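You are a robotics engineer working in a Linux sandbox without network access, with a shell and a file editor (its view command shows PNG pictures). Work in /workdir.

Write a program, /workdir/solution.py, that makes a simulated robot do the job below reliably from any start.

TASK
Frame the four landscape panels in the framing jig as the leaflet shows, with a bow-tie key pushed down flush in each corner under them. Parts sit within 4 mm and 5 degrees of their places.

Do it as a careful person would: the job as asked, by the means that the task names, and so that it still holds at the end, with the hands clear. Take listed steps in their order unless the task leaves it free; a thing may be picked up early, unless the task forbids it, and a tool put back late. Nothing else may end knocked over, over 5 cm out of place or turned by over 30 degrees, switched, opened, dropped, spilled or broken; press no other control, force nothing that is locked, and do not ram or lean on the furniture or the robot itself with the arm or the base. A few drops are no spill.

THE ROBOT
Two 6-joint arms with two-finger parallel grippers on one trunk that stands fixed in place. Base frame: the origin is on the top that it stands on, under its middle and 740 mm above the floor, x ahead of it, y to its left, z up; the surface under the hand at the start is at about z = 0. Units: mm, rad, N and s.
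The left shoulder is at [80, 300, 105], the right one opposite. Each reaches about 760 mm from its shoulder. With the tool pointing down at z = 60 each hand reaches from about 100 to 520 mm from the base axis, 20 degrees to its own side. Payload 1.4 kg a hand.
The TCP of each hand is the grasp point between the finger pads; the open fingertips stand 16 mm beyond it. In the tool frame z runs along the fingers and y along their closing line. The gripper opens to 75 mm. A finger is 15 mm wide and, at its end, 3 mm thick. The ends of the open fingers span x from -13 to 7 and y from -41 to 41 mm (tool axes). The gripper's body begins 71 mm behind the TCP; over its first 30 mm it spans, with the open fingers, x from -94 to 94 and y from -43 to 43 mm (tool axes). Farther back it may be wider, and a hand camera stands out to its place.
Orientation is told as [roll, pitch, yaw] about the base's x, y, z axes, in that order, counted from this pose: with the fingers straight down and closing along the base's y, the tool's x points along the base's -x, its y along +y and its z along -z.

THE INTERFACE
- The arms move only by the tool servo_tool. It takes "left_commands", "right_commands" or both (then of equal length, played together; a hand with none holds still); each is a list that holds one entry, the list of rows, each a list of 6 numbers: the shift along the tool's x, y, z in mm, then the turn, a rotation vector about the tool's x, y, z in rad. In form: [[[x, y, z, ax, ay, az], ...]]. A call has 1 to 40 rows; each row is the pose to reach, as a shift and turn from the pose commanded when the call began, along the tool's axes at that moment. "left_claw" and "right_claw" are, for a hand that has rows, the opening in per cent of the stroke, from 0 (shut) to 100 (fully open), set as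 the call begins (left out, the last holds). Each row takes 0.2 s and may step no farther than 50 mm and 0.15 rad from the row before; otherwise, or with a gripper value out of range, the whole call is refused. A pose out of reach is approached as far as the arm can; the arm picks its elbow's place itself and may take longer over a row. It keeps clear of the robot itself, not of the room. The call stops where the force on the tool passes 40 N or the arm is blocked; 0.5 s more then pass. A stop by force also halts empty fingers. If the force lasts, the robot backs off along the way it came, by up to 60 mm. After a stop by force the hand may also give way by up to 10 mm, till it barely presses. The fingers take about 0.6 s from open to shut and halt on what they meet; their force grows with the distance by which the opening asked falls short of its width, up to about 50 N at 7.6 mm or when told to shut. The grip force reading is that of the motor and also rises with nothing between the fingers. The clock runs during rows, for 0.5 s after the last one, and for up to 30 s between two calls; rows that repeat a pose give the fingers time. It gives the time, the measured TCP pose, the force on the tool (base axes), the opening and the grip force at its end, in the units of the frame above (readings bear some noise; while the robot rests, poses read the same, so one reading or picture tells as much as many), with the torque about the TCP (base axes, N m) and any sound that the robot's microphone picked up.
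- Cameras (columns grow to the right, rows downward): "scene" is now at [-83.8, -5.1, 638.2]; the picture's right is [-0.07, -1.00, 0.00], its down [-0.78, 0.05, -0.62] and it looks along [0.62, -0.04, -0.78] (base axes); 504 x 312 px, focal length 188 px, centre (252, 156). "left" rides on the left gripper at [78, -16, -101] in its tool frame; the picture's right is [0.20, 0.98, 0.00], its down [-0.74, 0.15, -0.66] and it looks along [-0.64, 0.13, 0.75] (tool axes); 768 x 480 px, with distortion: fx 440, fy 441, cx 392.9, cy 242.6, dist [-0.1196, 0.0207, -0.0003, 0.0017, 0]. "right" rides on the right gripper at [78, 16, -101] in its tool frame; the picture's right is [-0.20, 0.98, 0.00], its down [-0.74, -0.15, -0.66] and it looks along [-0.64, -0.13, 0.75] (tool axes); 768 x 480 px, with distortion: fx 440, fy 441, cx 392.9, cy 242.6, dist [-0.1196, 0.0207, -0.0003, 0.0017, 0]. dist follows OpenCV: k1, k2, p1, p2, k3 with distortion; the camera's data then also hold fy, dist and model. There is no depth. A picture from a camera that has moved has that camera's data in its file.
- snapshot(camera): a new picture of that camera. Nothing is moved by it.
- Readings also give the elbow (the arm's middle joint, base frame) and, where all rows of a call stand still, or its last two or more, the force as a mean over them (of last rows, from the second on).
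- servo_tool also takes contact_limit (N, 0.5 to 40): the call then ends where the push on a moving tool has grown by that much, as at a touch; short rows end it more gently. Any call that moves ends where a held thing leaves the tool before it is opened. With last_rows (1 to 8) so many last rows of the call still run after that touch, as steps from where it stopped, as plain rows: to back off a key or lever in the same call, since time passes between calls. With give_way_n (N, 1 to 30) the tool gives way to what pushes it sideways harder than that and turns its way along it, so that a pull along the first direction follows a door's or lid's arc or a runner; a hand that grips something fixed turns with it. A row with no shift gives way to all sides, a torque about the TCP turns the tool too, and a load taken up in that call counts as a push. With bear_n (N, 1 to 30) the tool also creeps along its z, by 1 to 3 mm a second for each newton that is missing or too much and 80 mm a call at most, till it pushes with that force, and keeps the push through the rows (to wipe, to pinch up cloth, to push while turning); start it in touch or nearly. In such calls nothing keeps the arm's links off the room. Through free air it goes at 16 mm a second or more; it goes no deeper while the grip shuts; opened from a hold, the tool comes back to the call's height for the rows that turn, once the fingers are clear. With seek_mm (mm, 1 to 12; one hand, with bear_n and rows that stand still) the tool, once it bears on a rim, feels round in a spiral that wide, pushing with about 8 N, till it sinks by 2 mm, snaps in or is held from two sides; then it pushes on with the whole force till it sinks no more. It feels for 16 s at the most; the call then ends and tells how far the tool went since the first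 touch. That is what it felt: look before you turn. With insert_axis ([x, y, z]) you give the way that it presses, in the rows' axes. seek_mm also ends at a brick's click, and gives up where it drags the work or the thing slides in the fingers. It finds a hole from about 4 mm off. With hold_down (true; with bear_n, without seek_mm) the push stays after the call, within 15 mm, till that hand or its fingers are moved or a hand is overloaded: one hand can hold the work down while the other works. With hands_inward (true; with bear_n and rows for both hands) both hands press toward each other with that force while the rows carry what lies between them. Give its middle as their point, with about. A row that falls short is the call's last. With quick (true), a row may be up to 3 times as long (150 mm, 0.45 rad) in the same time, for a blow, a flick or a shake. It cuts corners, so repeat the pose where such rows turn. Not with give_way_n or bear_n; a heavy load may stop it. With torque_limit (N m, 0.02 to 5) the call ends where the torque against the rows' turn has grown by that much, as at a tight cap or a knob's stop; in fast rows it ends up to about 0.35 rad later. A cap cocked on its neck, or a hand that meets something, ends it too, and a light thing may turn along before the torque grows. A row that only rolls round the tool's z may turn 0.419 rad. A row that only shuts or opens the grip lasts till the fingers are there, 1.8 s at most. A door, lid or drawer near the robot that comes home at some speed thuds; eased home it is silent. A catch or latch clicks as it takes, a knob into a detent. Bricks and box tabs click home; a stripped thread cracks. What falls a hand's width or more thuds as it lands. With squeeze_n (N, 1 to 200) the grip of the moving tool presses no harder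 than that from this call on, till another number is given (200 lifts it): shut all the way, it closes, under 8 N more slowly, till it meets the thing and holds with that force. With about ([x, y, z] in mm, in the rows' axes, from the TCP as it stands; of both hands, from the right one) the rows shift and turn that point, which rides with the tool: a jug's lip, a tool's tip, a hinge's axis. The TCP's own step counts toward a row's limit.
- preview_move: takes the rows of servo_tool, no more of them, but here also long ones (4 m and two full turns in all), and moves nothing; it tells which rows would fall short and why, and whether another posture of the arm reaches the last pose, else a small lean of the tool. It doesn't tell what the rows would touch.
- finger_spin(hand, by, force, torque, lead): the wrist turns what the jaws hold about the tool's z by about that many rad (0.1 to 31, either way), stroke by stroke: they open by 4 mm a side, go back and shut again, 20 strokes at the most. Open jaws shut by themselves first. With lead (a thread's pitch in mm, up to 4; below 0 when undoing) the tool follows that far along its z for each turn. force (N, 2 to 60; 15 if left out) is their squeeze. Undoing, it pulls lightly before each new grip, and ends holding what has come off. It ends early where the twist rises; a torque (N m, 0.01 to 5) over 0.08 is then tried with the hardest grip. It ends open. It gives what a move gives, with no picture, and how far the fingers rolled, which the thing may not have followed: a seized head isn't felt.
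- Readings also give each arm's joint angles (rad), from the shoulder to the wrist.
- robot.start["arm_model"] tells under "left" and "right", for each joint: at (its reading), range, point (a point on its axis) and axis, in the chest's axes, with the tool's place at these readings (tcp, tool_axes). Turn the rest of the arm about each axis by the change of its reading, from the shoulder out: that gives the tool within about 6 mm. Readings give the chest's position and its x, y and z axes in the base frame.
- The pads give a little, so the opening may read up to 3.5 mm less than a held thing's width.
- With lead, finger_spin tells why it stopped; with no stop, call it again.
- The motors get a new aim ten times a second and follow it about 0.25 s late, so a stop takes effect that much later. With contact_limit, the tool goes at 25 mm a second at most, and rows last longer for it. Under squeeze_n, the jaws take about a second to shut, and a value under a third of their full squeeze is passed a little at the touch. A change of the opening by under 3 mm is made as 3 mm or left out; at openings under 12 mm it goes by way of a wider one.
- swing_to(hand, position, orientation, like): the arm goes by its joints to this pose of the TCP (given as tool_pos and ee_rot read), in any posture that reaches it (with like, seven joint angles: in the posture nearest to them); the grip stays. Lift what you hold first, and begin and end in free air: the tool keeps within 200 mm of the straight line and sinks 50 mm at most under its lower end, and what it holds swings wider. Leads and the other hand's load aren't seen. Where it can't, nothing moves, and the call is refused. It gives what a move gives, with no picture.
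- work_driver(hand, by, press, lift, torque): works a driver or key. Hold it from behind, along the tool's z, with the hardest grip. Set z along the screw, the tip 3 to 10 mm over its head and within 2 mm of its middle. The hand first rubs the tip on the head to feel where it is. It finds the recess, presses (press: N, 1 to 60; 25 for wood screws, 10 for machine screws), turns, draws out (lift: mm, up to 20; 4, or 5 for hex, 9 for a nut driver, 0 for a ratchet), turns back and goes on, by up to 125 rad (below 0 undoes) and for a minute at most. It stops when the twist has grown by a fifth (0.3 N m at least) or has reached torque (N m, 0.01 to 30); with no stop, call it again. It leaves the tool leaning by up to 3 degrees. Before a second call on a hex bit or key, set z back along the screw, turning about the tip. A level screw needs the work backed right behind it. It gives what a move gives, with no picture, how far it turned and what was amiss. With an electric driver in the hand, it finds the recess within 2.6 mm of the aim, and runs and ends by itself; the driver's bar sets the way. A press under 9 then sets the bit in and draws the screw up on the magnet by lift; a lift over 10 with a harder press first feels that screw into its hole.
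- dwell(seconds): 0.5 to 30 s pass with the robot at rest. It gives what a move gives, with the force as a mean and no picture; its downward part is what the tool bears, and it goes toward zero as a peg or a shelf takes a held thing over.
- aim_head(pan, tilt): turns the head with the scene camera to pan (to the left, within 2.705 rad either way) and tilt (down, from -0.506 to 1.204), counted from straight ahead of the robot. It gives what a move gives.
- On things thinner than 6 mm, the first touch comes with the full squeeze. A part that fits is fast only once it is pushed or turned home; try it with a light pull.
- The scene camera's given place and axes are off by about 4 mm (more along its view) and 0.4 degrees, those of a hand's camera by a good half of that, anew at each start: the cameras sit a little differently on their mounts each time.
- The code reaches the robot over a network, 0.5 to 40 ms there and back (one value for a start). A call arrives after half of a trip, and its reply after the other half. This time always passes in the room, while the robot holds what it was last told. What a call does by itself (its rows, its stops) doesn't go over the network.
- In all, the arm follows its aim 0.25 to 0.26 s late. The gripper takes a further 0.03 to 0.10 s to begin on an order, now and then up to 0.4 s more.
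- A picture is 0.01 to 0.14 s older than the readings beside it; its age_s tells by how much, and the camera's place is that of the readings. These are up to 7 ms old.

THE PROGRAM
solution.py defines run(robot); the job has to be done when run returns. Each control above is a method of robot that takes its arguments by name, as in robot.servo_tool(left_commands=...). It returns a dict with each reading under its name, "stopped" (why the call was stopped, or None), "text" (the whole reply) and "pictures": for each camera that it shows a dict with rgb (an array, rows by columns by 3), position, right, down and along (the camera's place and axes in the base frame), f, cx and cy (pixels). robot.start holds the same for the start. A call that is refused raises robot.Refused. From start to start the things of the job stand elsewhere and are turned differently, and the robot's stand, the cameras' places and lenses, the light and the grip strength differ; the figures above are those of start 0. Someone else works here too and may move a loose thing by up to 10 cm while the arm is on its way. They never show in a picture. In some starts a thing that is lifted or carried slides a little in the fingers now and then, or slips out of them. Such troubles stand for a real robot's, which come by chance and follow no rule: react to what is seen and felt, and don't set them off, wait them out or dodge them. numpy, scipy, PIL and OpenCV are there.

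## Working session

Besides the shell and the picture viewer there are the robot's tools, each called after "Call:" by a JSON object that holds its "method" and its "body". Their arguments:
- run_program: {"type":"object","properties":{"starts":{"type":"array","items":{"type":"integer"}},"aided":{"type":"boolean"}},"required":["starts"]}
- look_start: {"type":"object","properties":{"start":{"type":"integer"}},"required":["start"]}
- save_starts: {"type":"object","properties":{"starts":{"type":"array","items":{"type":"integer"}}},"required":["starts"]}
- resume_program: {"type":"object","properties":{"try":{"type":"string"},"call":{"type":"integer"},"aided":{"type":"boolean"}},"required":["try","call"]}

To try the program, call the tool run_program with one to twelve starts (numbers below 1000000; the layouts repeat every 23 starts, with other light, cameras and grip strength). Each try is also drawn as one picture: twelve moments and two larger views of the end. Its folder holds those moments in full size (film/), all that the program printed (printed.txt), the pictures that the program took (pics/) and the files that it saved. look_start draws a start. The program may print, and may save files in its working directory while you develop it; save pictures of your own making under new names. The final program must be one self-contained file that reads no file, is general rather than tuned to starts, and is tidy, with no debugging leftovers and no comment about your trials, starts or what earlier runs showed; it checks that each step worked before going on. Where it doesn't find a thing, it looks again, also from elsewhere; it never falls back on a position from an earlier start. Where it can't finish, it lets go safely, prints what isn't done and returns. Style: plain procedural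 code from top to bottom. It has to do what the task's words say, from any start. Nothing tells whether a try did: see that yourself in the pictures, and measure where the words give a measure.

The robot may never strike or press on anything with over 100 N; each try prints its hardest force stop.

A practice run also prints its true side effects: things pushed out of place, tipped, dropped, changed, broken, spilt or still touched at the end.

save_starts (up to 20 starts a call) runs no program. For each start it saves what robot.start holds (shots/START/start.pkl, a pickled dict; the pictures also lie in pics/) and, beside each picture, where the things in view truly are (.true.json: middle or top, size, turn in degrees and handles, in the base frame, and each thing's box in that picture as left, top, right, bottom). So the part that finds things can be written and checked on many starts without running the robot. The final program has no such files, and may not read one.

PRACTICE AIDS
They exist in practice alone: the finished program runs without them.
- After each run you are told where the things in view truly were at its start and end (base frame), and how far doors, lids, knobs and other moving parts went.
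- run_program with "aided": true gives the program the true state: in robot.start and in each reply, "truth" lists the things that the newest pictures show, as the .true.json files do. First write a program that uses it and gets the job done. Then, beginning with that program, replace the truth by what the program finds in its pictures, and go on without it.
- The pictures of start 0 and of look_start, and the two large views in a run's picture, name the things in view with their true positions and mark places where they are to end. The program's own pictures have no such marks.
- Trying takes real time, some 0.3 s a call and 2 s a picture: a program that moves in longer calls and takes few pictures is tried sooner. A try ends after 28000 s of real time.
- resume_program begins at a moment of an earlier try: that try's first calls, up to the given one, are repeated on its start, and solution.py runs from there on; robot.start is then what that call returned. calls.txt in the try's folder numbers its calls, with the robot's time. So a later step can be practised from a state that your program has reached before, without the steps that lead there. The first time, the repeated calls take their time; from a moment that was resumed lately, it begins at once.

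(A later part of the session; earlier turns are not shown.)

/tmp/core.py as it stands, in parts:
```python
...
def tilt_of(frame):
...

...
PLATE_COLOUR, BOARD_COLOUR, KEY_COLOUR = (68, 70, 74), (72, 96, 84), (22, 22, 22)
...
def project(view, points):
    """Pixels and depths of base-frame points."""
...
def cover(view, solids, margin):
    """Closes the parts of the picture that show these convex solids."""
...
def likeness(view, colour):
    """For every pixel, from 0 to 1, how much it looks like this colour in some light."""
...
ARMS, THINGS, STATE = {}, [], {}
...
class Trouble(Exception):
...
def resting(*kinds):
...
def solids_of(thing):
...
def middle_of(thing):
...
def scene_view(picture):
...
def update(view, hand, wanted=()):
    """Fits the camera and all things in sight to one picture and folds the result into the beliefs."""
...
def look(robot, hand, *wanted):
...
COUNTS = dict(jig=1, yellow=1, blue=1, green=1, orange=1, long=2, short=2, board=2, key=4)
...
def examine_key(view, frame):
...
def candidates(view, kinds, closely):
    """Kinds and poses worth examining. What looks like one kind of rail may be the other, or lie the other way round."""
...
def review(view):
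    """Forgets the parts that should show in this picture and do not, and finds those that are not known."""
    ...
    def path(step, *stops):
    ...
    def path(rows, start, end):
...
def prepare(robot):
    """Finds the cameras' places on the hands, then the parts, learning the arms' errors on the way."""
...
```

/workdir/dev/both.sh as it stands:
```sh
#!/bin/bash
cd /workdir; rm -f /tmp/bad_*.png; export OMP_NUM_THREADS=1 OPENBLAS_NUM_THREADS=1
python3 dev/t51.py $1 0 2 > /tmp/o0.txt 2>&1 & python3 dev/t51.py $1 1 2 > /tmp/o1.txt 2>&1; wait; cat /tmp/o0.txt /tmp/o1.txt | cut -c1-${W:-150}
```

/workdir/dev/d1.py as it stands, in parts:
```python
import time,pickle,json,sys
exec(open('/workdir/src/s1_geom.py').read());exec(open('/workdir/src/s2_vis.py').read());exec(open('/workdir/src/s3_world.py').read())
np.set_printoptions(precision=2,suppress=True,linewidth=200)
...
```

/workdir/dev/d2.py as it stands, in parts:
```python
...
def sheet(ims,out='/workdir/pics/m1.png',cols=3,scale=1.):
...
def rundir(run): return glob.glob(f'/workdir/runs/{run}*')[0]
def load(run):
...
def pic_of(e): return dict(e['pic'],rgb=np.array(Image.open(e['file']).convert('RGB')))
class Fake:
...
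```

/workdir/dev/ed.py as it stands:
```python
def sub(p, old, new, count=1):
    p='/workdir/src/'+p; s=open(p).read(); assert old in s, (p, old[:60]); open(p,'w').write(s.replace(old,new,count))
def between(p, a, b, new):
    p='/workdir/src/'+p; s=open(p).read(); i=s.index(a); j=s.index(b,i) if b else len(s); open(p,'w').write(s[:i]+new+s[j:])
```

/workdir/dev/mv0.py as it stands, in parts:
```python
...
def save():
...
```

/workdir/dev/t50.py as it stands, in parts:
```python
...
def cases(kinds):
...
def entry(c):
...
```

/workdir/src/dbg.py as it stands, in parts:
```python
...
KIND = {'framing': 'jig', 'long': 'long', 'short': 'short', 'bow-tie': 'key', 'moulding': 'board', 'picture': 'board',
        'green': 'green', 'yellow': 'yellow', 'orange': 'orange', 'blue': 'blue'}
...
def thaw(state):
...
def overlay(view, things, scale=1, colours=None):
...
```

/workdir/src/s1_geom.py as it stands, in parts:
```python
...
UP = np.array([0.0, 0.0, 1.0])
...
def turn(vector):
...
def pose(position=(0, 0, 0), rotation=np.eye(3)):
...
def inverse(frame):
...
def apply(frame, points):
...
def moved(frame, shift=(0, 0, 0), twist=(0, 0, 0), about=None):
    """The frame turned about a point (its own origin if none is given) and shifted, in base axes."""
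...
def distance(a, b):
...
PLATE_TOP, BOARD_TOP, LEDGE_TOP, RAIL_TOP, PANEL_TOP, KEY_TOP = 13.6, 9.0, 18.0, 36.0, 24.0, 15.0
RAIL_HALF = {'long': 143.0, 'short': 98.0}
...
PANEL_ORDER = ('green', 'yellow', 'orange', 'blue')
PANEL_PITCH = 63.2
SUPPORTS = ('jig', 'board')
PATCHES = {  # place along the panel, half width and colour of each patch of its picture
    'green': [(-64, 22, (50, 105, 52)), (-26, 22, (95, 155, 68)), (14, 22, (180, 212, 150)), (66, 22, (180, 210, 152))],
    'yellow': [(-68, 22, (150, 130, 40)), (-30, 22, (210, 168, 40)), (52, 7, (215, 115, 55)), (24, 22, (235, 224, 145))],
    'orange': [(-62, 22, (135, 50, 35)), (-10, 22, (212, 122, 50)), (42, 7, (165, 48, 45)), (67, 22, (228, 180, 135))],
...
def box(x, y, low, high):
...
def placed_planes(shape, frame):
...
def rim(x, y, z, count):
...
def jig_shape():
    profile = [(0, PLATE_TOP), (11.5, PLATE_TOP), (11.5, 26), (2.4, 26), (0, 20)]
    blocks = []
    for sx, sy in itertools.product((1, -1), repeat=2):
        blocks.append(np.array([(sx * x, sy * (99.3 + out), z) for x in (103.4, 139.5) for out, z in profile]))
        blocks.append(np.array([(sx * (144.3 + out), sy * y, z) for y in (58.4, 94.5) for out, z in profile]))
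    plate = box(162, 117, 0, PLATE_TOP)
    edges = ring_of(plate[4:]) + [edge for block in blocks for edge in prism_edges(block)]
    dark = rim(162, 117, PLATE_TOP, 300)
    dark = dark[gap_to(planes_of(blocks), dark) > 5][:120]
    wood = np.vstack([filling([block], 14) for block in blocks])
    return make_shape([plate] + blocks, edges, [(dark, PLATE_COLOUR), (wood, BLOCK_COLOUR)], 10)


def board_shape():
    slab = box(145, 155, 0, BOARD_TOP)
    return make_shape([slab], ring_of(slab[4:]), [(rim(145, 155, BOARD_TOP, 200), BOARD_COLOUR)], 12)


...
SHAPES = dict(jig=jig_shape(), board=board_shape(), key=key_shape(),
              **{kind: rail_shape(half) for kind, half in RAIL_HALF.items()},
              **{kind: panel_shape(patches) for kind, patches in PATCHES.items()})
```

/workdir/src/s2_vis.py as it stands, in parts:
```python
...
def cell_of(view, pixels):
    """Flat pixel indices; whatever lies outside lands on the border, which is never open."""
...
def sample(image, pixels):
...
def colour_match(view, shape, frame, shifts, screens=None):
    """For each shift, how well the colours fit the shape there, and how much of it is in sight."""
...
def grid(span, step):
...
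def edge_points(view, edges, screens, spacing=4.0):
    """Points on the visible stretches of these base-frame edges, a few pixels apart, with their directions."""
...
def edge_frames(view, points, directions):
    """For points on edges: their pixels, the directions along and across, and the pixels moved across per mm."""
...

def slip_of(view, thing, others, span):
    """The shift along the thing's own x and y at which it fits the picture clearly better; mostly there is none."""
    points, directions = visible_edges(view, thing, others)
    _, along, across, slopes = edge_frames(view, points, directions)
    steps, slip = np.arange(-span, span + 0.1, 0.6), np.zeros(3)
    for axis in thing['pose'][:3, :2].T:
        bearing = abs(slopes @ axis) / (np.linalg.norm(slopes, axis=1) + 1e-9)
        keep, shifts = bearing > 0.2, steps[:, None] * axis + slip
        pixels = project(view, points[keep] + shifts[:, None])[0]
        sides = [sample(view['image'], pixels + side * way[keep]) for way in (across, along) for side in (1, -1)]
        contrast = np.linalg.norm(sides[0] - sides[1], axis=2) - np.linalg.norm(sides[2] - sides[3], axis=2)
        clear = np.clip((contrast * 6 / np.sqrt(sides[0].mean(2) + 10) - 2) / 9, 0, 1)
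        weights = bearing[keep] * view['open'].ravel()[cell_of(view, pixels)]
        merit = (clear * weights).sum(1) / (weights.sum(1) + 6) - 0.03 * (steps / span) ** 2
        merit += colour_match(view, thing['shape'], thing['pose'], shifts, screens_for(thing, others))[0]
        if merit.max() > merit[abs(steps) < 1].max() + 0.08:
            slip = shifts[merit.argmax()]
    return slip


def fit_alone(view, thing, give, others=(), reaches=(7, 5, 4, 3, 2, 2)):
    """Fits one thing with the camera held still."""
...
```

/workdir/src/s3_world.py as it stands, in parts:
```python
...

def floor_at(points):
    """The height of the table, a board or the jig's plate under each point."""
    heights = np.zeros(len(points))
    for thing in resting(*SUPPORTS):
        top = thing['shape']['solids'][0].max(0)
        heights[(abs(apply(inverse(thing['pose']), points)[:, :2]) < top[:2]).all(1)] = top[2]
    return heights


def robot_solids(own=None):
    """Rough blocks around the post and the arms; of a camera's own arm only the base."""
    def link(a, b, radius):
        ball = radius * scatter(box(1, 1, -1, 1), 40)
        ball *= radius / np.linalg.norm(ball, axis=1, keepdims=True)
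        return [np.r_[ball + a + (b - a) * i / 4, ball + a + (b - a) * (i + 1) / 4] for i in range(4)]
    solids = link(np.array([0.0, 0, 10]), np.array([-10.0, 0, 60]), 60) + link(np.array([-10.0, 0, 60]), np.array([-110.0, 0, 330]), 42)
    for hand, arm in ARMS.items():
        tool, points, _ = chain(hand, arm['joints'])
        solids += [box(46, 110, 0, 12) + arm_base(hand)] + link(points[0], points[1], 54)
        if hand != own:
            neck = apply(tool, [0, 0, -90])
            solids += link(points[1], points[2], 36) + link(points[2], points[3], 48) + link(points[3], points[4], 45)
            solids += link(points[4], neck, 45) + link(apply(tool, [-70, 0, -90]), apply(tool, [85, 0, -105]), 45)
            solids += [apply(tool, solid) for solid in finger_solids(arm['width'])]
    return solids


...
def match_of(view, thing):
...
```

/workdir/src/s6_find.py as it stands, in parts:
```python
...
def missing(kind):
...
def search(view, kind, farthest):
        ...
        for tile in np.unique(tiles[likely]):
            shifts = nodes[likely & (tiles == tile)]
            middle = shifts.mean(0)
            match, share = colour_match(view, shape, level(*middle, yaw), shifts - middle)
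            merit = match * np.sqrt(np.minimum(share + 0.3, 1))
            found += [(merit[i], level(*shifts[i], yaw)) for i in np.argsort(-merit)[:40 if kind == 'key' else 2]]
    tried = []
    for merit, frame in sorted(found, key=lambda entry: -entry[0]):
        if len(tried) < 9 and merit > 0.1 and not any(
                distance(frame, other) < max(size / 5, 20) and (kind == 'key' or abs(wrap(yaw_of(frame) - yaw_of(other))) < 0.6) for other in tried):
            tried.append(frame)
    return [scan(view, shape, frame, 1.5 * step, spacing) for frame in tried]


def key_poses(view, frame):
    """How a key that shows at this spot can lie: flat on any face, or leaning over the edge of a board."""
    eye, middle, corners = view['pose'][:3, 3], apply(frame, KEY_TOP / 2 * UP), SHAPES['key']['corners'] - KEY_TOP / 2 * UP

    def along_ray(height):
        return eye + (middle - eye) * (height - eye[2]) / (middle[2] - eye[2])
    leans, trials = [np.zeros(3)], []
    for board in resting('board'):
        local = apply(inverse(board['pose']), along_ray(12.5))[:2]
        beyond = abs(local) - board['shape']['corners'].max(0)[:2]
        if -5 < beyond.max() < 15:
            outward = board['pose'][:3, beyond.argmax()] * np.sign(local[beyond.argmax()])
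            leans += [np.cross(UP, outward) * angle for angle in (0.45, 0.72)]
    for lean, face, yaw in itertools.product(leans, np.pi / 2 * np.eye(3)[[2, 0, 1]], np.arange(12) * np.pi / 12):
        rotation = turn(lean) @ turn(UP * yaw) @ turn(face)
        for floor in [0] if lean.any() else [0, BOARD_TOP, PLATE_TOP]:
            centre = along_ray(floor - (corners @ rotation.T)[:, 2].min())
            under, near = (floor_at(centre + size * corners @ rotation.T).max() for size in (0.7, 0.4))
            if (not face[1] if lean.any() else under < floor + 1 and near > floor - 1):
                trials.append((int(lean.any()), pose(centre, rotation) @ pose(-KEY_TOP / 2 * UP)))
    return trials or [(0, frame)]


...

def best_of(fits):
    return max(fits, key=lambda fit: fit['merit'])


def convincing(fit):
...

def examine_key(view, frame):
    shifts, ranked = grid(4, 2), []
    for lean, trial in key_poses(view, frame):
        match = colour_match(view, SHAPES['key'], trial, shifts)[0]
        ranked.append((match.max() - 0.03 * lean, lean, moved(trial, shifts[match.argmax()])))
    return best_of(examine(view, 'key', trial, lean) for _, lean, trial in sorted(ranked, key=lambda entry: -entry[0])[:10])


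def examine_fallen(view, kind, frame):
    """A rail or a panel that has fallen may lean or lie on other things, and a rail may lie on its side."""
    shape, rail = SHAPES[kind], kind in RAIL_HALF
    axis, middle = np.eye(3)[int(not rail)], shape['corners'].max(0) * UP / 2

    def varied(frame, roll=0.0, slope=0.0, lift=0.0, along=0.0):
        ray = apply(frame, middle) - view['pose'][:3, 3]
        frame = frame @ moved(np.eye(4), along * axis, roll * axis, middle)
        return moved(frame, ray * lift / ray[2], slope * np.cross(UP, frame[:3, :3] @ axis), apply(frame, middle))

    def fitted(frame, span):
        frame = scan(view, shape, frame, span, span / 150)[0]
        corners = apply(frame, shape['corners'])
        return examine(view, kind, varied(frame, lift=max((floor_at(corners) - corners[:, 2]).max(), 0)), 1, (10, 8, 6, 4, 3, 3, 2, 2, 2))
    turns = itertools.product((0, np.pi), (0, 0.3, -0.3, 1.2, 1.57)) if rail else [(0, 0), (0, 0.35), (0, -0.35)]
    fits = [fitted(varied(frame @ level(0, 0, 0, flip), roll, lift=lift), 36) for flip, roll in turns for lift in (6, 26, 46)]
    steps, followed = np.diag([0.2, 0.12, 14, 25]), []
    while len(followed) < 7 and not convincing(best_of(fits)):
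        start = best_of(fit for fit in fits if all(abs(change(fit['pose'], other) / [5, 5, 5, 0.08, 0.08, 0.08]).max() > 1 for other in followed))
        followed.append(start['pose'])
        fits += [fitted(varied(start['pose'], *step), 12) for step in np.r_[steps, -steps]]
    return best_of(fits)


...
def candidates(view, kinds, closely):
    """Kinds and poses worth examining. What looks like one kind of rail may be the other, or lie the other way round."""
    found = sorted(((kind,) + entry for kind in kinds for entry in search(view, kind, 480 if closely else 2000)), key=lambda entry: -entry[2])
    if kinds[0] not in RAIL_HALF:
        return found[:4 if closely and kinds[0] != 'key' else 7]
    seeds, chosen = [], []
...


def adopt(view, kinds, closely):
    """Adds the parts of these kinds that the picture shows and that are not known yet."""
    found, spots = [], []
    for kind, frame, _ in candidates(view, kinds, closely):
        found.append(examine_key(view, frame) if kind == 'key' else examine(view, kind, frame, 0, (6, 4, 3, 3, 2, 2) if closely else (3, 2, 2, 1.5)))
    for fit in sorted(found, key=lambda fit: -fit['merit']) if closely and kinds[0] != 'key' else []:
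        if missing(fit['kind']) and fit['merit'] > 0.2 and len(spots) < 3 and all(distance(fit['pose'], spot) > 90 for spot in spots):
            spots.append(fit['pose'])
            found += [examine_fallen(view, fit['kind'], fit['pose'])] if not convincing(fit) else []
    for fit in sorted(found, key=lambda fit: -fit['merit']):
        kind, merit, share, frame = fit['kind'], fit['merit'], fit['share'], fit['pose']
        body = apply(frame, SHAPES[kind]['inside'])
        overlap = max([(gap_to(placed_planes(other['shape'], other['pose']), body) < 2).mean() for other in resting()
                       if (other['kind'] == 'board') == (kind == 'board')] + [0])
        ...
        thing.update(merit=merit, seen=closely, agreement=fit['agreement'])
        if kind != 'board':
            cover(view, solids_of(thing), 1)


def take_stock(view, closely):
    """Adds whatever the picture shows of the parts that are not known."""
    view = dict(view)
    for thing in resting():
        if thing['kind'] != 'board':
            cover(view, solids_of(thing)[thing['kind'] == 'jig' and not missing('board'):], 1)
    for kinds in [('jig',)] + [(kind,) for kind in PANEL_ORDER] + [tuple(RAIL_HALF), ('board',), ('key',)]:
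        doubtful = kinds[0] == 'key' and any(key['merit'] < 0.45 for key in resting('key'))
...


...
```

View /workdir/pics/m1.png

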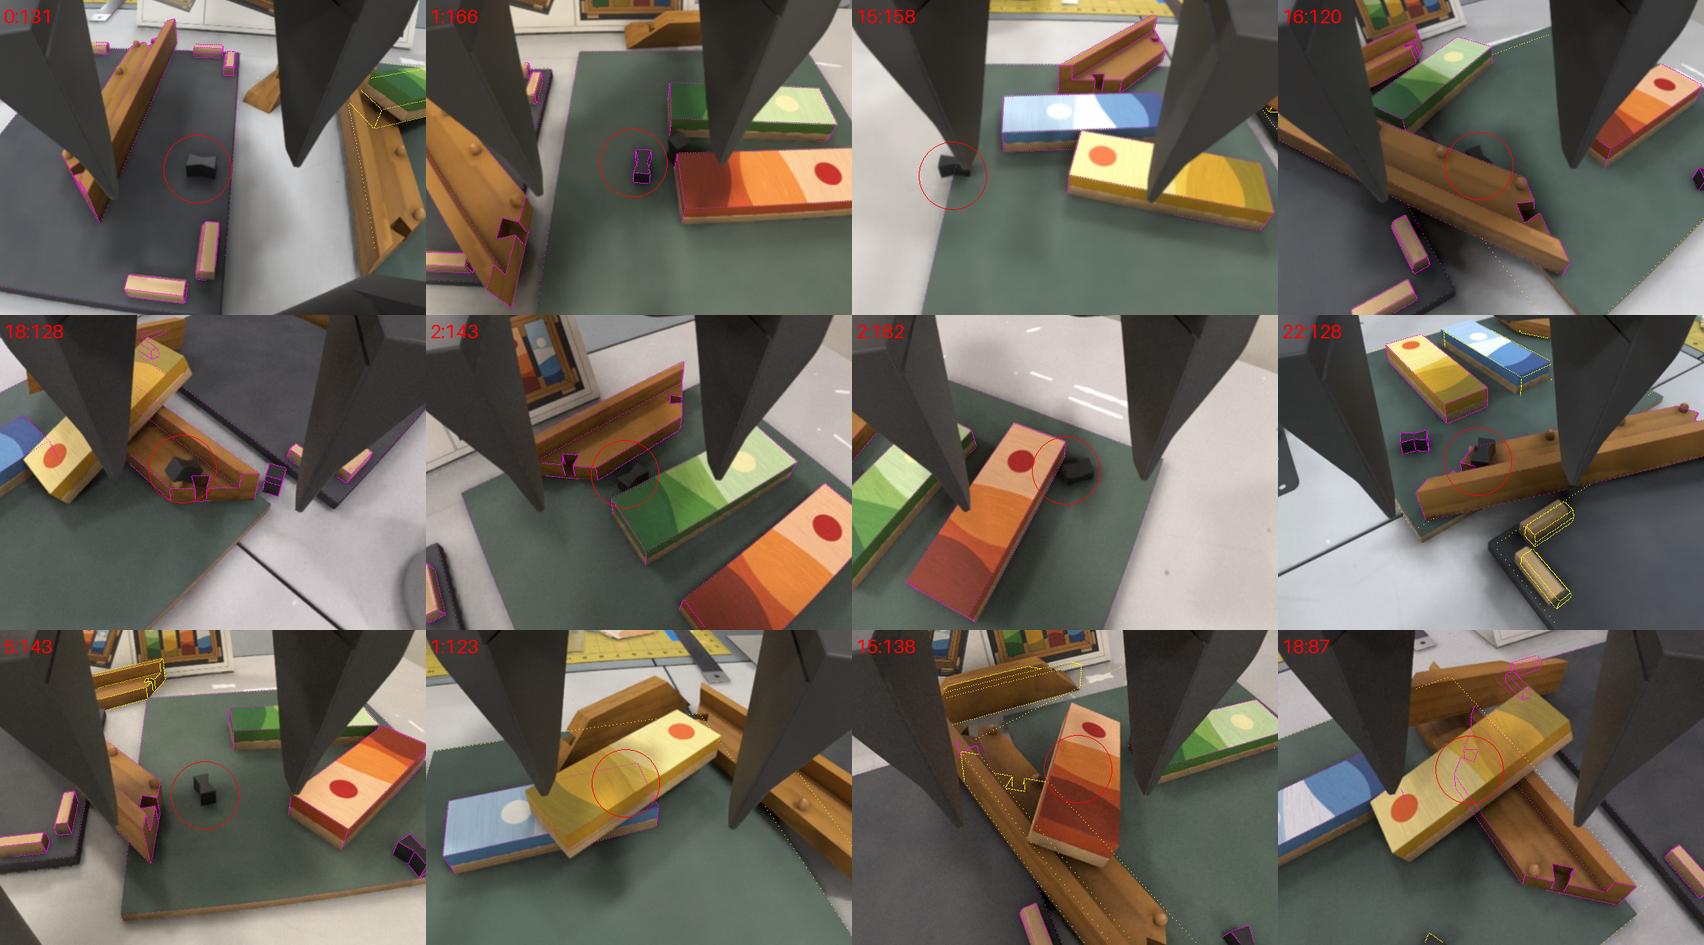

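```bash
cd /workdir && cat > dev/t55.py <<'EOF'
exec(open('/workdir/dev/t50.py').read().split("if __name__")[0])
def show(f): return '%s t%.0f m%.2f a%.2f w%.2f s%.2f'%(middle_of(f).round(),np.degrees(tilt_of(f['pose'])),f['merit'],f['agreement'],f['weakest'],f['share'])
ims=[]
for a in sys.argv[1:]:
    s,n=a.split(':');c=[c for c in cases(list(COUNTS)) if c['run']=='030_start'+s and c['n']==int(n)][0]
    e=entry(c);thaw(e['state']);view=look(Fake(e),e['camera']);bare=dict(view)
    for thing in resting():
        if thing['kind']!='board': cover(view,solids_of(thing)[thing['kind']=='jig':],1)
    print(a,c['centre'],c['tilt'],c['yaw'])
    C=candidates(view,('key',),True)
    print('   ',[(fr[:2,3].round().tolist(),round(float(m),2)) for k,fr,m in C])
    fs=[examine_key(view,fr) for k,fr,m in C if np.linalg.norm(fr[:2,3]-c['centre'][:2])<35]
    print('   ',[show(f) for f in fs])
    u=project(view,c['centre'][None])[0][0].astype(int);im=overlay(bare,fs[:1]) if fs else bare['image'].astype(np.uint8)
    lk=(likeness(view,KEY_COLOUR).reshape(480,768)*255*view['open']).astype(np.uint8)
    sl=np.s_[max(u[1]-50,0):u[1]+50,u[0]-50:u[0]+50]
    ims+=[((im[sl]/255.)**.6*255).astype(np.uint8)[::-1,::-1],np.dstack([lk[sl][::-1,::-1]]*3)]
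sheet(ims,cols=6,scale=2.8)
EOF
python3 dev/t55.py 0:131 0:133 5:143 2:182 2:184 2:143 2:145 22:128 18:128 | cut -c1-230
```

```text
0:131 [ 243. -224.   21.] 0.0 91.0
    [([176.0, -253.0], 0.49), ([159.0, -406.0], 0.48), ([238.0, -229.0], 0.46), ([329.0, -420.0], 0.32), ([197.0, -251.0], 0.32), ([141.0, -246.0], 0.32), ([396.0, -241.0], 0.29)]
    ['[ 236. -229.   20.] t90 m0.10 a0.24 w0.31 s1.00']
0:133 [ 243. -224.   21.] 0.0 91.0
    [([398.0, -166.0], 0.5), ([178.0, -255.0], 0.45), ([167.0, -253.0], 0.41), ([241.0, -231.0], 0.38), ([376.0, -167.0], 0.34), ([148.0, -257.0], 0.33), ([220.0, -254.0], 0.29)]
    ['[ 240. -232.   21.] t0 m0.10 a0.30 w0.32 s1.00']
5:143 [ 250. -414.   16.] 0.0 7.0
    [([242.0, -314.0], 0.47), ([261.0, -316.0], 0.46), ([254.0, -415.0], 0.46), ([205.0, -304.0], 0.41), ([199.0, -283.0], 0.36), ([225.0, -315.0], 0.35), ([284.0, -290.0], 0.22)]
    ['[ 258. -415.   16.] t90 m0.29 a0.52 w0.70 s1.00']
2:182 [ 236. -535.   16.] 90.0 -134.0
    [([225.0, -539.0], 0.51), ([311.0, -500.0], 0.25), ([233.0, -526.0], 0.25), ([396.0, -437.0], 0.22), ([228.0, -448.0], 0.14)]
    ['[ 220. -537.   21.] t90 m0.20 a0.36 w0.45 s1.00', '[ 227. -527.   21.] t90 m0.20 a0.44 w0.63 s1.00']
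2:184 [ 236. -535.   16.] 90.0 -134.0
    [([224.0, -535.0], 0.44), ([238.0, -537.0], 0.31), ([313.0, -506.0], 0.18)]
    ['[ 229. -533.   16.] t90 m0.19 a0.37 w0.55 s0.94', '[ 235. -536.   16.] t90 m0.16 a0.33 w0.40 s0.71']
2:143 [ 401. -422.   16.] 0.0 -76.0
    [([397.0, -426.0], 0.48), ([379.0, -266.0], 0.46), ([361.0, -266.0], 0.44), ([397.0, -266.0], 0.38), ([401.0, -439.0], 0.3), ([404.0, -240.0], 0.26), ([403.0, -222.0], 0.25)]
    ['[ 396. -424.   16.] t90 m0.17 a0.38 w0.52 s0.99', '[ 395. -435.   21.] t90 m0.11 a0.27 w0.35 s0.96']
2:145 [ 401. -422.   16.] 0.0 -76.0
    [([389.0, -264.0], 0.48), ([280.0, -264.0], 0.46), ([401.0, -267.0], 0.43), ([357.0, -264.0], 0.43), ([335.0, -265.0], 0.42), ([308.0, -264.0], 0.39), ([292.0, -244.0], 0.32)]
    []
22:128 [229. 112.  39.] 5.0 -137.0
    [([259.0, 73.0], 0.53), ([216.0, 58.0], 0.52), ([277.0, 57.0], 0.47), ([288.0, 62.0], 0.45), ([259.0, 138.0], 0.42), ([246.0, 73.0], 0.4), ([205.0, 35.0], 0.39)]
    []
18:128 [217.  76.  40.] 138.0 -102.0
    [([304.0, -15.0], 0.53), ([171.0, -3.0], 0.5), ([128.0, -3.0], 0.48), ([224.0, -9.0], 0.41), ([202.0, -6.0], 0.41), ([270.0, -13.0], 0.4), ([245.0, -10.0], 0.39)]
    []
```

View /workdir/pics/m1.png

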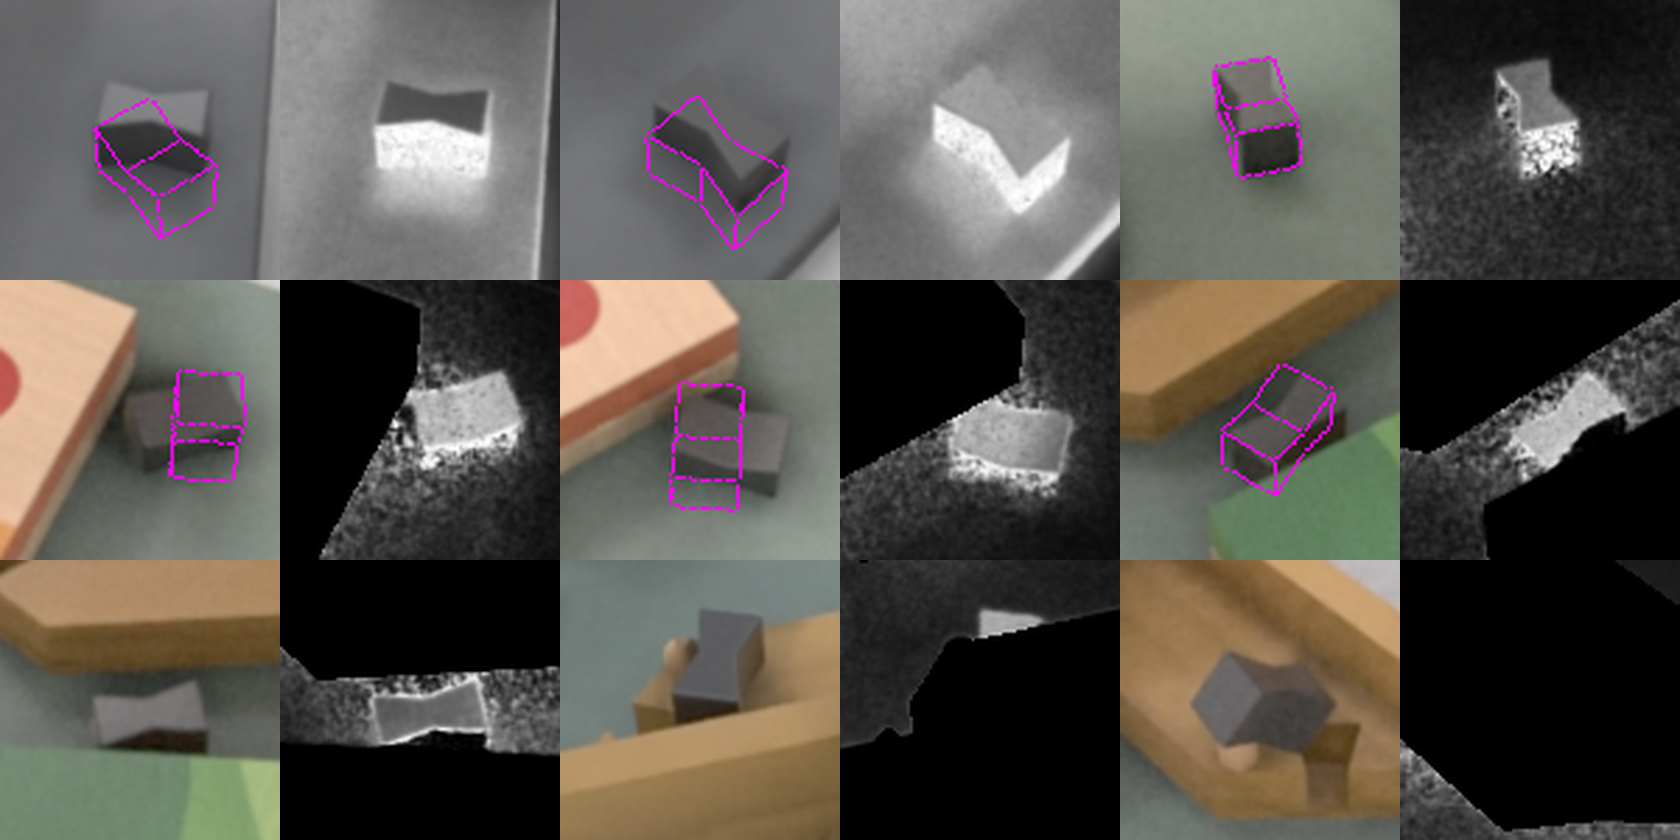

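```bash
cd /workdir && cat > /tmp/p.py <<'EOF'
exec(open('/workdir/dev/ed.py').read())
sub('s2_vis.py', '''def slip_of(view, thing, others, span):''', '''def clarity(view, pixels, along, across):
    """From 0 to 1, how clear an edge in this direction the picture has at each pixel."""
    sides = [sample(view['image'], pixels + side * way) for way in (across, along) for side in (1, -1)]
    contrast = np.linalg.norm(sides[0] - sides[1], axis=-1) - np.linalg.norm(sides[2] - sides[3], axis=-1)
    return np.clip((contrast * 6 / np.sqrt(sides[0].mean(-1) + 10) - 2) / 9, 0, 1)


def slip_of(view, thing, others, span):''')
between('s2_vis.py', "        sides = [sample(view['image'], pixels + side * way[keep])", "        merit += colour_match", '''        weights = bearing[keep] * view['open'].ravel()[cell_of(view, pixels)]
        merit = (clarity(view, pixels, along[keep], across[keep]) * weights).sum(1) / (weights.sum(1) + 6) - 0.03 * (steps / span) ** 2
''')
between('s3_world.py', 'def floor_at(points):', 'def robot_solids', '''def floor_at(points):
    """The height of the table under each point, or of the board, plate, panel or ledge that lies level there."""
    heights = np.zeros(len(points))
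    for thing in resting(*DECKS):
        over = (abs(apply(inverse(thing['pose']), points)[:, :2]) < DECKS[thing['kind']][:2]).all(1) & (tilt_of(thing['pose']) < 0.1)
        heights = np.maximum(heights, over * (thing['pose'][2, 3] + DECKS[thing['kind']][2]))
    return heights


''')
sub('s1_geom.py', "SUPPORTS = ('jig', 'board')\n", """SUPPORTS = ('jig', 'board')
DECKS = dict(jig=(162, 117, PLATE_TOP), board=(145, 155, BOARD_TOP), **{kind: (25, 76, PANEL_TOP) for kind in PANEL_ORDER},
             **{kind: (half - 20, 24, LEDGE_TOP) for kind, half in RAIL_HALF.items()})
""")
sub('s1_geom.py', "plate = box(162, 117, 0, PLATE_TOP)", "plate = box(*DECKS['jig'][:2], 0, PLATE_TOP)")
sub('s1_geom.py', "dark = rim(162, 117, PLATE_TOP, 300)", "dark = rim(*DECKS['jig'], 300)")
sub('s1_geom.py', "slab = box(145, 155, 0, BOARD_TOP)", "slab = box(*DECKS['board'][:2], 0, BOARD_TOP)")
sub('s1_geom.py', "rim(145, 155, BOARD_TOP, 200)", "rim(*DECKS['board'], 200)")
between('s6_find.py', "    for lean, face, yaw in itertools.product(leans", "def best_of(fits):", '''    floors = np.unique(floor_at(np.array([along_ray(height) for height in range(4, 70, 4)])))
    for lean, face, yaw in itertools.product(leans, np.pi / 2 * np.eye(3)[[2, 0, 1]], np.arange(12) * np.pi / 12):
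        rotation = turn(lean) @ turn(UP * yaw) @ turn(face)
        for floor in [0] if lean.any() else floors:
            centre = along_ray(floor - (corners @ rotation.T)[:, 2].min())
            under, near = floor_at(centre + np.r_[0.7 * corners, 0.4 * corners] @ rotation.T).reshape(2, -1).max(1)
            if (not face[1] if lean.any() else under < floor + 1 and near > floor - 1) and not (face[1] and yaw > 3):
                trials.append((int(lean.any()), pose(centre, rotation) @ pose(-KEY_TOP / 2 * UP)))
    return trials or [(0, frame)]


def examine(view, kind, frame, lean, reaches=(6, 4, 3, 3, 2, 2)):
    """The part as it best fits the picture about this pose, level or free to lean, with the merit of that fit."""
    size, thing = np.ptp(SHAPES[kind]['corners'], axis=0), dict(kind=kind, shape=SHAPES[kind], pose=frame)
    give = np.r_[4, 4, 0.5 + lean * min(size.max() / 12, 5), [(0.003, 3 / size.min())[lean]] * 2, max(4 / size.max(), 0.04)]
    fit_alone(view, thing, give, resting() * (kind not in SUPPORTS), reaches)
    match, share = match_of(view, thing) if kind not in SUPPORTS else np.ravel(colour_match(view, thing['shape'], thing['pose'], np.zeros((1, 3))))
    fit = 1.7 * thing['agreement'] ** 1.5 if kind == 'key' else 0.4 + (thing['agreement'] + thing['weakest']) / 2
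    return dict(thing, share=share, merit=match * np.sqrt(min(share + 0.3, 1)) * fit * (1 - 0.1 * lean))


''')
between('s6_find.py', "def examine_key(view, frame):", "def examine_fallen", '''def examine_key(view, frame):
    """The top of a key can be as light as what it lies on, so its poses are ranked by their edges too."""
    shape, shifts, ranked = SHAPES['key'], grid(6, 1.5), []
    for lean, trial in key_poses(view, frame):
        points, directions = edge_points(view, apply(trial, shape['edges']), placed_planes(shape, trial))
        _, along, across, _ = edge_frames(view, points, directions)
        merit = clarity(view, project(view, points + shifts[:, None])[0], 1.7 * along, 1.7 * across).sum(1) / (len(points) + 5)
        best = merit.argmax()
        merit = merit[best] + colour_match(view, shape, trial, shifts[best:best + 1])[0][0] / 2
        ranked.append((merit - 0.03 * lean, lean, moved(trial, shifts[best])))
    return best_of(examine(view, 'key', trial, lean) for _, lean, trial in sorted(ranked, key=lambda entry: -entry[0])[:6])


''')
between('s6_find.py', "def adopt(view, kinds, closely):", "    for fit in sorted(found, key=lambda fit: -fit['merit']):\n        kind, merit", '''def adopt(view, kinds, closely):
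    """Adds the parts of these kinds that the picture shows and that are not known yet."""
    rest, found, spots = dict(view), [], []
    for thing in resting('key') if kinds[0] == 'key' else resting():
        if thing['kind'] != 'board':
            cover(rest, solids_of(thing)[thing['kind'] == 'jig' and not missing('board'):], 1)
    for kind, frame, _ in candidates(rest, kinds, closely):
        found.append(examine_key(rest, frame) if kind == 'key' else examine(rest, kind, frame, 0, (6, 4, 3, 3, 2, 2) if closely else (3, 2, 2, 1.5)))
    for fit in sorted(found, key=lambda fit: -fit['merit']) if closely and kinds[0] != 'key' else []:
        if missing(fit['kind']) and fit['merit'] > 0.15 and len(spots) < 3 and all(distance(fit['pose'], spot) > 90 for spot in spots):
            spots.append(fit['pose'])
            found += [examine_fallen(view, fit['kind'], fit['pose'])] if not convincing(fit) else []
''')
between('s6_find.py', "        if kind != 'board':\n            cover(view, solids_of(thing), 1)", "    for kinds in [('jig',)]", '''

def take_stock(view, closely):
    """Adds whatever the picture shows of the parts that are not known."""
''')
sub('s6_find.py', " and not (face[1] and yaw > 3)", "")
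sub('s6_find.py', "if len(tried) < 9 and merit > 0.1", "if len(tried) < (14 if kind == 'key' else 9) and merit > 0.1")
sub('s6_find.py', "return found[:4 if closely and kinds[0] != 'key' else 7]", "return found[:12 if kinds[0] == 'key' else 4 if closely else 7]")
EOF
python3 /tmp/p.py && ./build.sh && time dev/both.sh key
```

```text
2121 solution.py
start0 133 key z21 t0: NONE 10.9s [('short', [284.0, -377.0, 27.0]), ('long', [427.0, -325.0, 33.0])]
start1 164 key z16 t0: BAD d[  9. -31.   5.] tilt 90 merit 0.69 agr 0.78 16.1s [('short', [455.0, -471.0, 56.0]), ('short', [483.0, -448.0, 46.0])]
start1 166 key z16 t0: BAD d[  9. -31.   5.] tilt 90 merit 0.66 agr 0.76 8.7s 
start15 158 key z16 t180: NONE 2.2s 
start16 120 key z16 t0: NONE 9.0s [('long', [413.0, -359.0, 74.0])]
start16 122 key z16 t0: NONE 5.0s 
good 17 of 23 mean time 7.4
start18 128 key z40 t138: NONE 10.6s 
start18 130 key z40 t138: BAD d[ 8.  2. -6.] tilt 90 merit 0.39 agr 0.51 11.6s [('yellow', [301.0, 82.0, 46.0])]
start2 145 key z16 t0: NONE 1.6s 
start22 128 key z39 t5: BAD d[-3. -0.  8.] tilt 0 merit 0.62 agr 0.84 2.4s 
start22 130 key z39 t5: NONE 14.0s [('long', [317.0, 71.0, 39.0])]
good 18 of 23 mean time 5.9
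real	2m58.083s
user	5m17.229s
sys	0m1.063s
```

```bash
cd /workdir && time dev/both.sh green,yellow,orange,blue,short,long
```

```text
start1 88 short z29 t69: BAD d[-10.  -7.  -2.] tilt 69 merit 0.83 agr 0.90 2.6s 
start1 90 short z29 t69: BAD d[-10.  -7.  -1.] tilt 69 merit 0.73 agr 0.89 2.6s 
start14 84 short z24 t90: BAD d[-22.  -8.  32.] tilt 22 merit 0.65 agr 0.62 5.1s 
start14 103 long z29 t2: NONE 13.3s [('short', [249.0, -377.0, 27.0])]
good 56 of 60 mean time 8.8
start22 104 orange z49 t4: NONE 4.1s 
good 59 of 60 mean time 7.9
real	9m2.194s
user	17m3.574s
sys	0m1.719s
```

```bash
cd /workdir && cat > dev/t56.py <<'EOF'
exec(open('/workdir/dev/d2.py').read())
# replay prepare() pictures with the present vision code
import time
for d in sorted(sum((glob.glob('/workdir/runs/%s_*'%r) for r in sys.argv[2:]),[]))[int(sys.argv[1])::2]:
    L=pickle.load(open(d+'/log.pkl','rb'));fs=sorted((f for f in glob.glob(d+'/pics/*.png') if not os.path.basename(f).startswith('000_')),key=lambda f:int(os.path.basename(f).split('_')[0]))
    for e,f in zip(L['log'],fs[len(fs)-len(L['log']):]): e['file']=f
    es=[e for e in L['log'][2:] if not e['state'][2]['surveyed']];thaw(es[0]['state']);truth={};t0=time.time()
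    for e in es:
        for h,a in e['state'][1].items(): ARMS[h].update(joints=a['joints'],width=a['width'],local=np.eye(4))
        for u in e['truth']: truth[(u['name'],tuple(np.round(np.array(u['centre'])/8)))]=u
        if e['camera']=='scene': take_stock(scene_view(pic_of(e)),False)
        else: review(look(Fake(e),e['camera']))
    out=[]
    for u in truth.values():
        k=KIND.get(u['name'].split()[0])
        if k is None or k=='board' or 'leaflet' in u['name']: continue
        t=min(resting(k),key=lambda t:np.linalg.norm(middle_of(t)-u['centre']),default=None)
        if t is None or np.linalg.norm(middle_of(t)-u['centre'])>25: out.append('%s%s none'%(k,u['centre']))
        elif abs(np.degrees(tilt_of(t['pose']))-min(u['tilt'],180-u['tilt']))>8: out.append('%s t%d/%d m%.2f'%(k,np.degrees(tilt_of(t['pose'])),u['tilt'],t['merit']))
    print(os.path.basename(d)[4:],out,'keys',[round(float(t['merit']),2) for t in resting('key')],'%.0fs'%(time.time()-t0),flush=True)
EOF
export OMP_NUM_THREADS=1; python3 dev/t56.py 0 028 030 > /tmp/o0.txt 2>&1 & python3 dev/t56.py 1 028 030 >/tmp/o1.txt 2>&1; wait; cat /tmp/o0.txt /tmp/o1.txt
```

```text
start0 ['key[162.0, 295.0, 13.0] none'] keys [0.54, 0.69, 0.54] 23s
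start11 ['key[156.0, 269.0, 16.0] none', 'key[178.0, -365.0, 16.0] none'] keys [0.4, 0.54] 28s
start13 ['key[154.0, 301.0, 13.0] none'] keys [0.7, 0.36, 0.59, 0.45] 28s
start21 ['key[163.0, 291.0, 16.0] none'] keys [0.54, 0.64, 0.69] 29s
start6 ['key[169.0, 305.0, 16.0] none'] keys [0.6, 0.71, 0.66] 29s
start8 ['short t0/9 m0.75'] keys [0.57, 0.43, 0.69, 0.63] 27s
start0 ['key t79/44 m0.39'] keys [0.53, 0.39, 0.76, 0.72] 32s
start14 [] keys [0.69, 0.42, 0.86, 0.85] 33s
start16 [] keys [0.71, 0.71, 0.67, 0.39] 33s
start18 [] keys [0.45, 0.56, 0.71, 0.65] 32s
start20 ['short t0/9 m0.75', 'key[201.0, 199.0, 16.0] none'] keys [0.49, 0.73, 0.71, 0.69] 31s
start4 [] keys [0.4, 0.67, 0.76, 0.61] 31s
start10 ['short t0/11 m0.72', 'key[143.0, 296.0, 7.0] none'] keys [0.65, 0.73, 0.62] 25s
start12 ['short t0/19 m0.74', 'key[167.0, 300.0, 16.0] none'] keys [0.73, 0.72, 0.61] 27s
start19 ['key[140.0, 270.0, 7.0] none'] keys [0.6, 0.73, 0.57] 28s
start3 [] keys [0.69, 0.58, 0.49, 0.57] 28s
start7 [] keys [0.73, 0.54, 0.61, 0.46] 31s
start9 ['key[165.0, 306.0, 16.0] none'] keys [0.65, 0.5, 0.39] 28s
start1 [] keys [0.6, 0.43, 0.63, 0.48] 33s
start15 [] keys [0.61, 0.61, 0.58, 0.53] 32s
start17 [] keys [0.75, 0.59, 0.74, 0.75] 49s
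start2 [] keys [0.54, 0.35, 0.59, 0.5] 35s
start22 [] keys [0.48, 0.69, 0.79, 0.77] 29s
start5 [] keys [0.62, 0.38, 0.66, 0.65] 37s
```

```bash
cd /workdir && cat > dev/t57.py <<'EOF'
exec(open('/workdir/dev/d2.py').read())
# replay prepare() pictures of one run and show crops round a point: t57.py RUN x y
d=rundir(sys.argv[1]);P=np.array([float(sys.argv[2]),float(sys.argv[3]),16]);L=load(sys.argv[1])
es=[e for e in list(L.values())[2:] if not e['state'][2]['surveyed']];thaw(es[0]['state']);ims=[]
for e in es:
    for h,a in e['state'][1].items(): ARMS[h].update(joints=a['joints'],width=a['width'],local=np.eye(4))
    if e['camera']=='scene': take_stock(scene_view(pic_of(e)),False);continue
    view=look(Fake(e),e['camera']);review(view)
    print(e['n'],[(middle_of(t).round().tolist(),round(float(t['merit']),2),int(t['seen'])) for t in resting('key')])
    u,dep=project(view,P[None]);u=u[0].astype(int)
    if 0<u[0]<768 and 0<u[1]<480 and dep[0]>50:
        im=np.pad(overlay(view,resting()),((80,80),(80,80),(0,0)))[u[1]:u[1]+160,u[0]:u[0]+160][::-1,::-1];im=Image.fromarray(im.copy());ImageDraw.Draw(im).text((3,3),str(e['n']),fill=(255,0,0));ims.append(np.array(im))
sheet(ims,out='/workdir/pics/m%s.png'%sys.argv[4],cols=6,scale=1.8)
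EOF
python3 dev/t57.py 030_start20 201 199 1 > /tmp/o0.txt & python3 dev/t57.py 028_start11 178 -365 2 > /tmp/o1.txt; wait; cat /tmp/o0.txt; python3 -c "
from PIL import Image
a=Image.open('/workdir/pics/m1.png');b=Image.open('/workdir/pics/m2.png');c=Image.new('RGB',(a.width,a.height+b.height));c.paste(a,(0,0));c.paste(b,(0,a.height));c.save('/workdir/pics/m1.png')"
```

```text
8 []
10 []
12 []
14 [([196.0, 161.0, 16.0], 0.49, 1), ([204.0, 200.0, 16.0], 0.48, 1)]
16 [([197.0, 160.0, 16.0], 0.49, 1), ([205.0, 200.0, 16.0], 0.48, 1)]
19 [([196.0, 161.0, 16.0], 0.49, 0), ([204.0, 200.0, 16.0], 0.48, 0)]
21 [([196.0, 161.0, 16.0], 0.49, 1), ([204.0, 200.0, 16.0], 0.48, 1)]
23 [([196.0, 161.0, 16.0], 0.49, 0), ([204.0, 200.0, 16.0], 0.48, 0)]
25 [([196.0, 160.0, 16.0], 0.49, 0), ([204.0, 200.0, 16.0], 0.48, 0)]
27 [([196.0, 161.0, 16.0], 0.49, 0), ([189.0, -638.0, 7.0], 0.73, 1), ([184.0, -415.0, 16.0], 0.71, 1), ([186.0, -624.0, 16.0], 0.69, 1)]
29 [([196.0, 161.0, 16.0], 0.49, 0), ([189.0, -638.0, 7.0], 0.73, 0), ([184.0, -415.0, 16.0], 0.71, 0), ([186.0, -625.0, 16.0], 0.69, 1)]
31 [([196.0, 161.0, 16.0], 0.49, 0), ([189.0, -638.0, 7.0], 0.73, 0), ([184.0, -414.0, 16.0], 0.71, 1), ([186.0, -625.0, 16.0], 0.69, 1)]
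```

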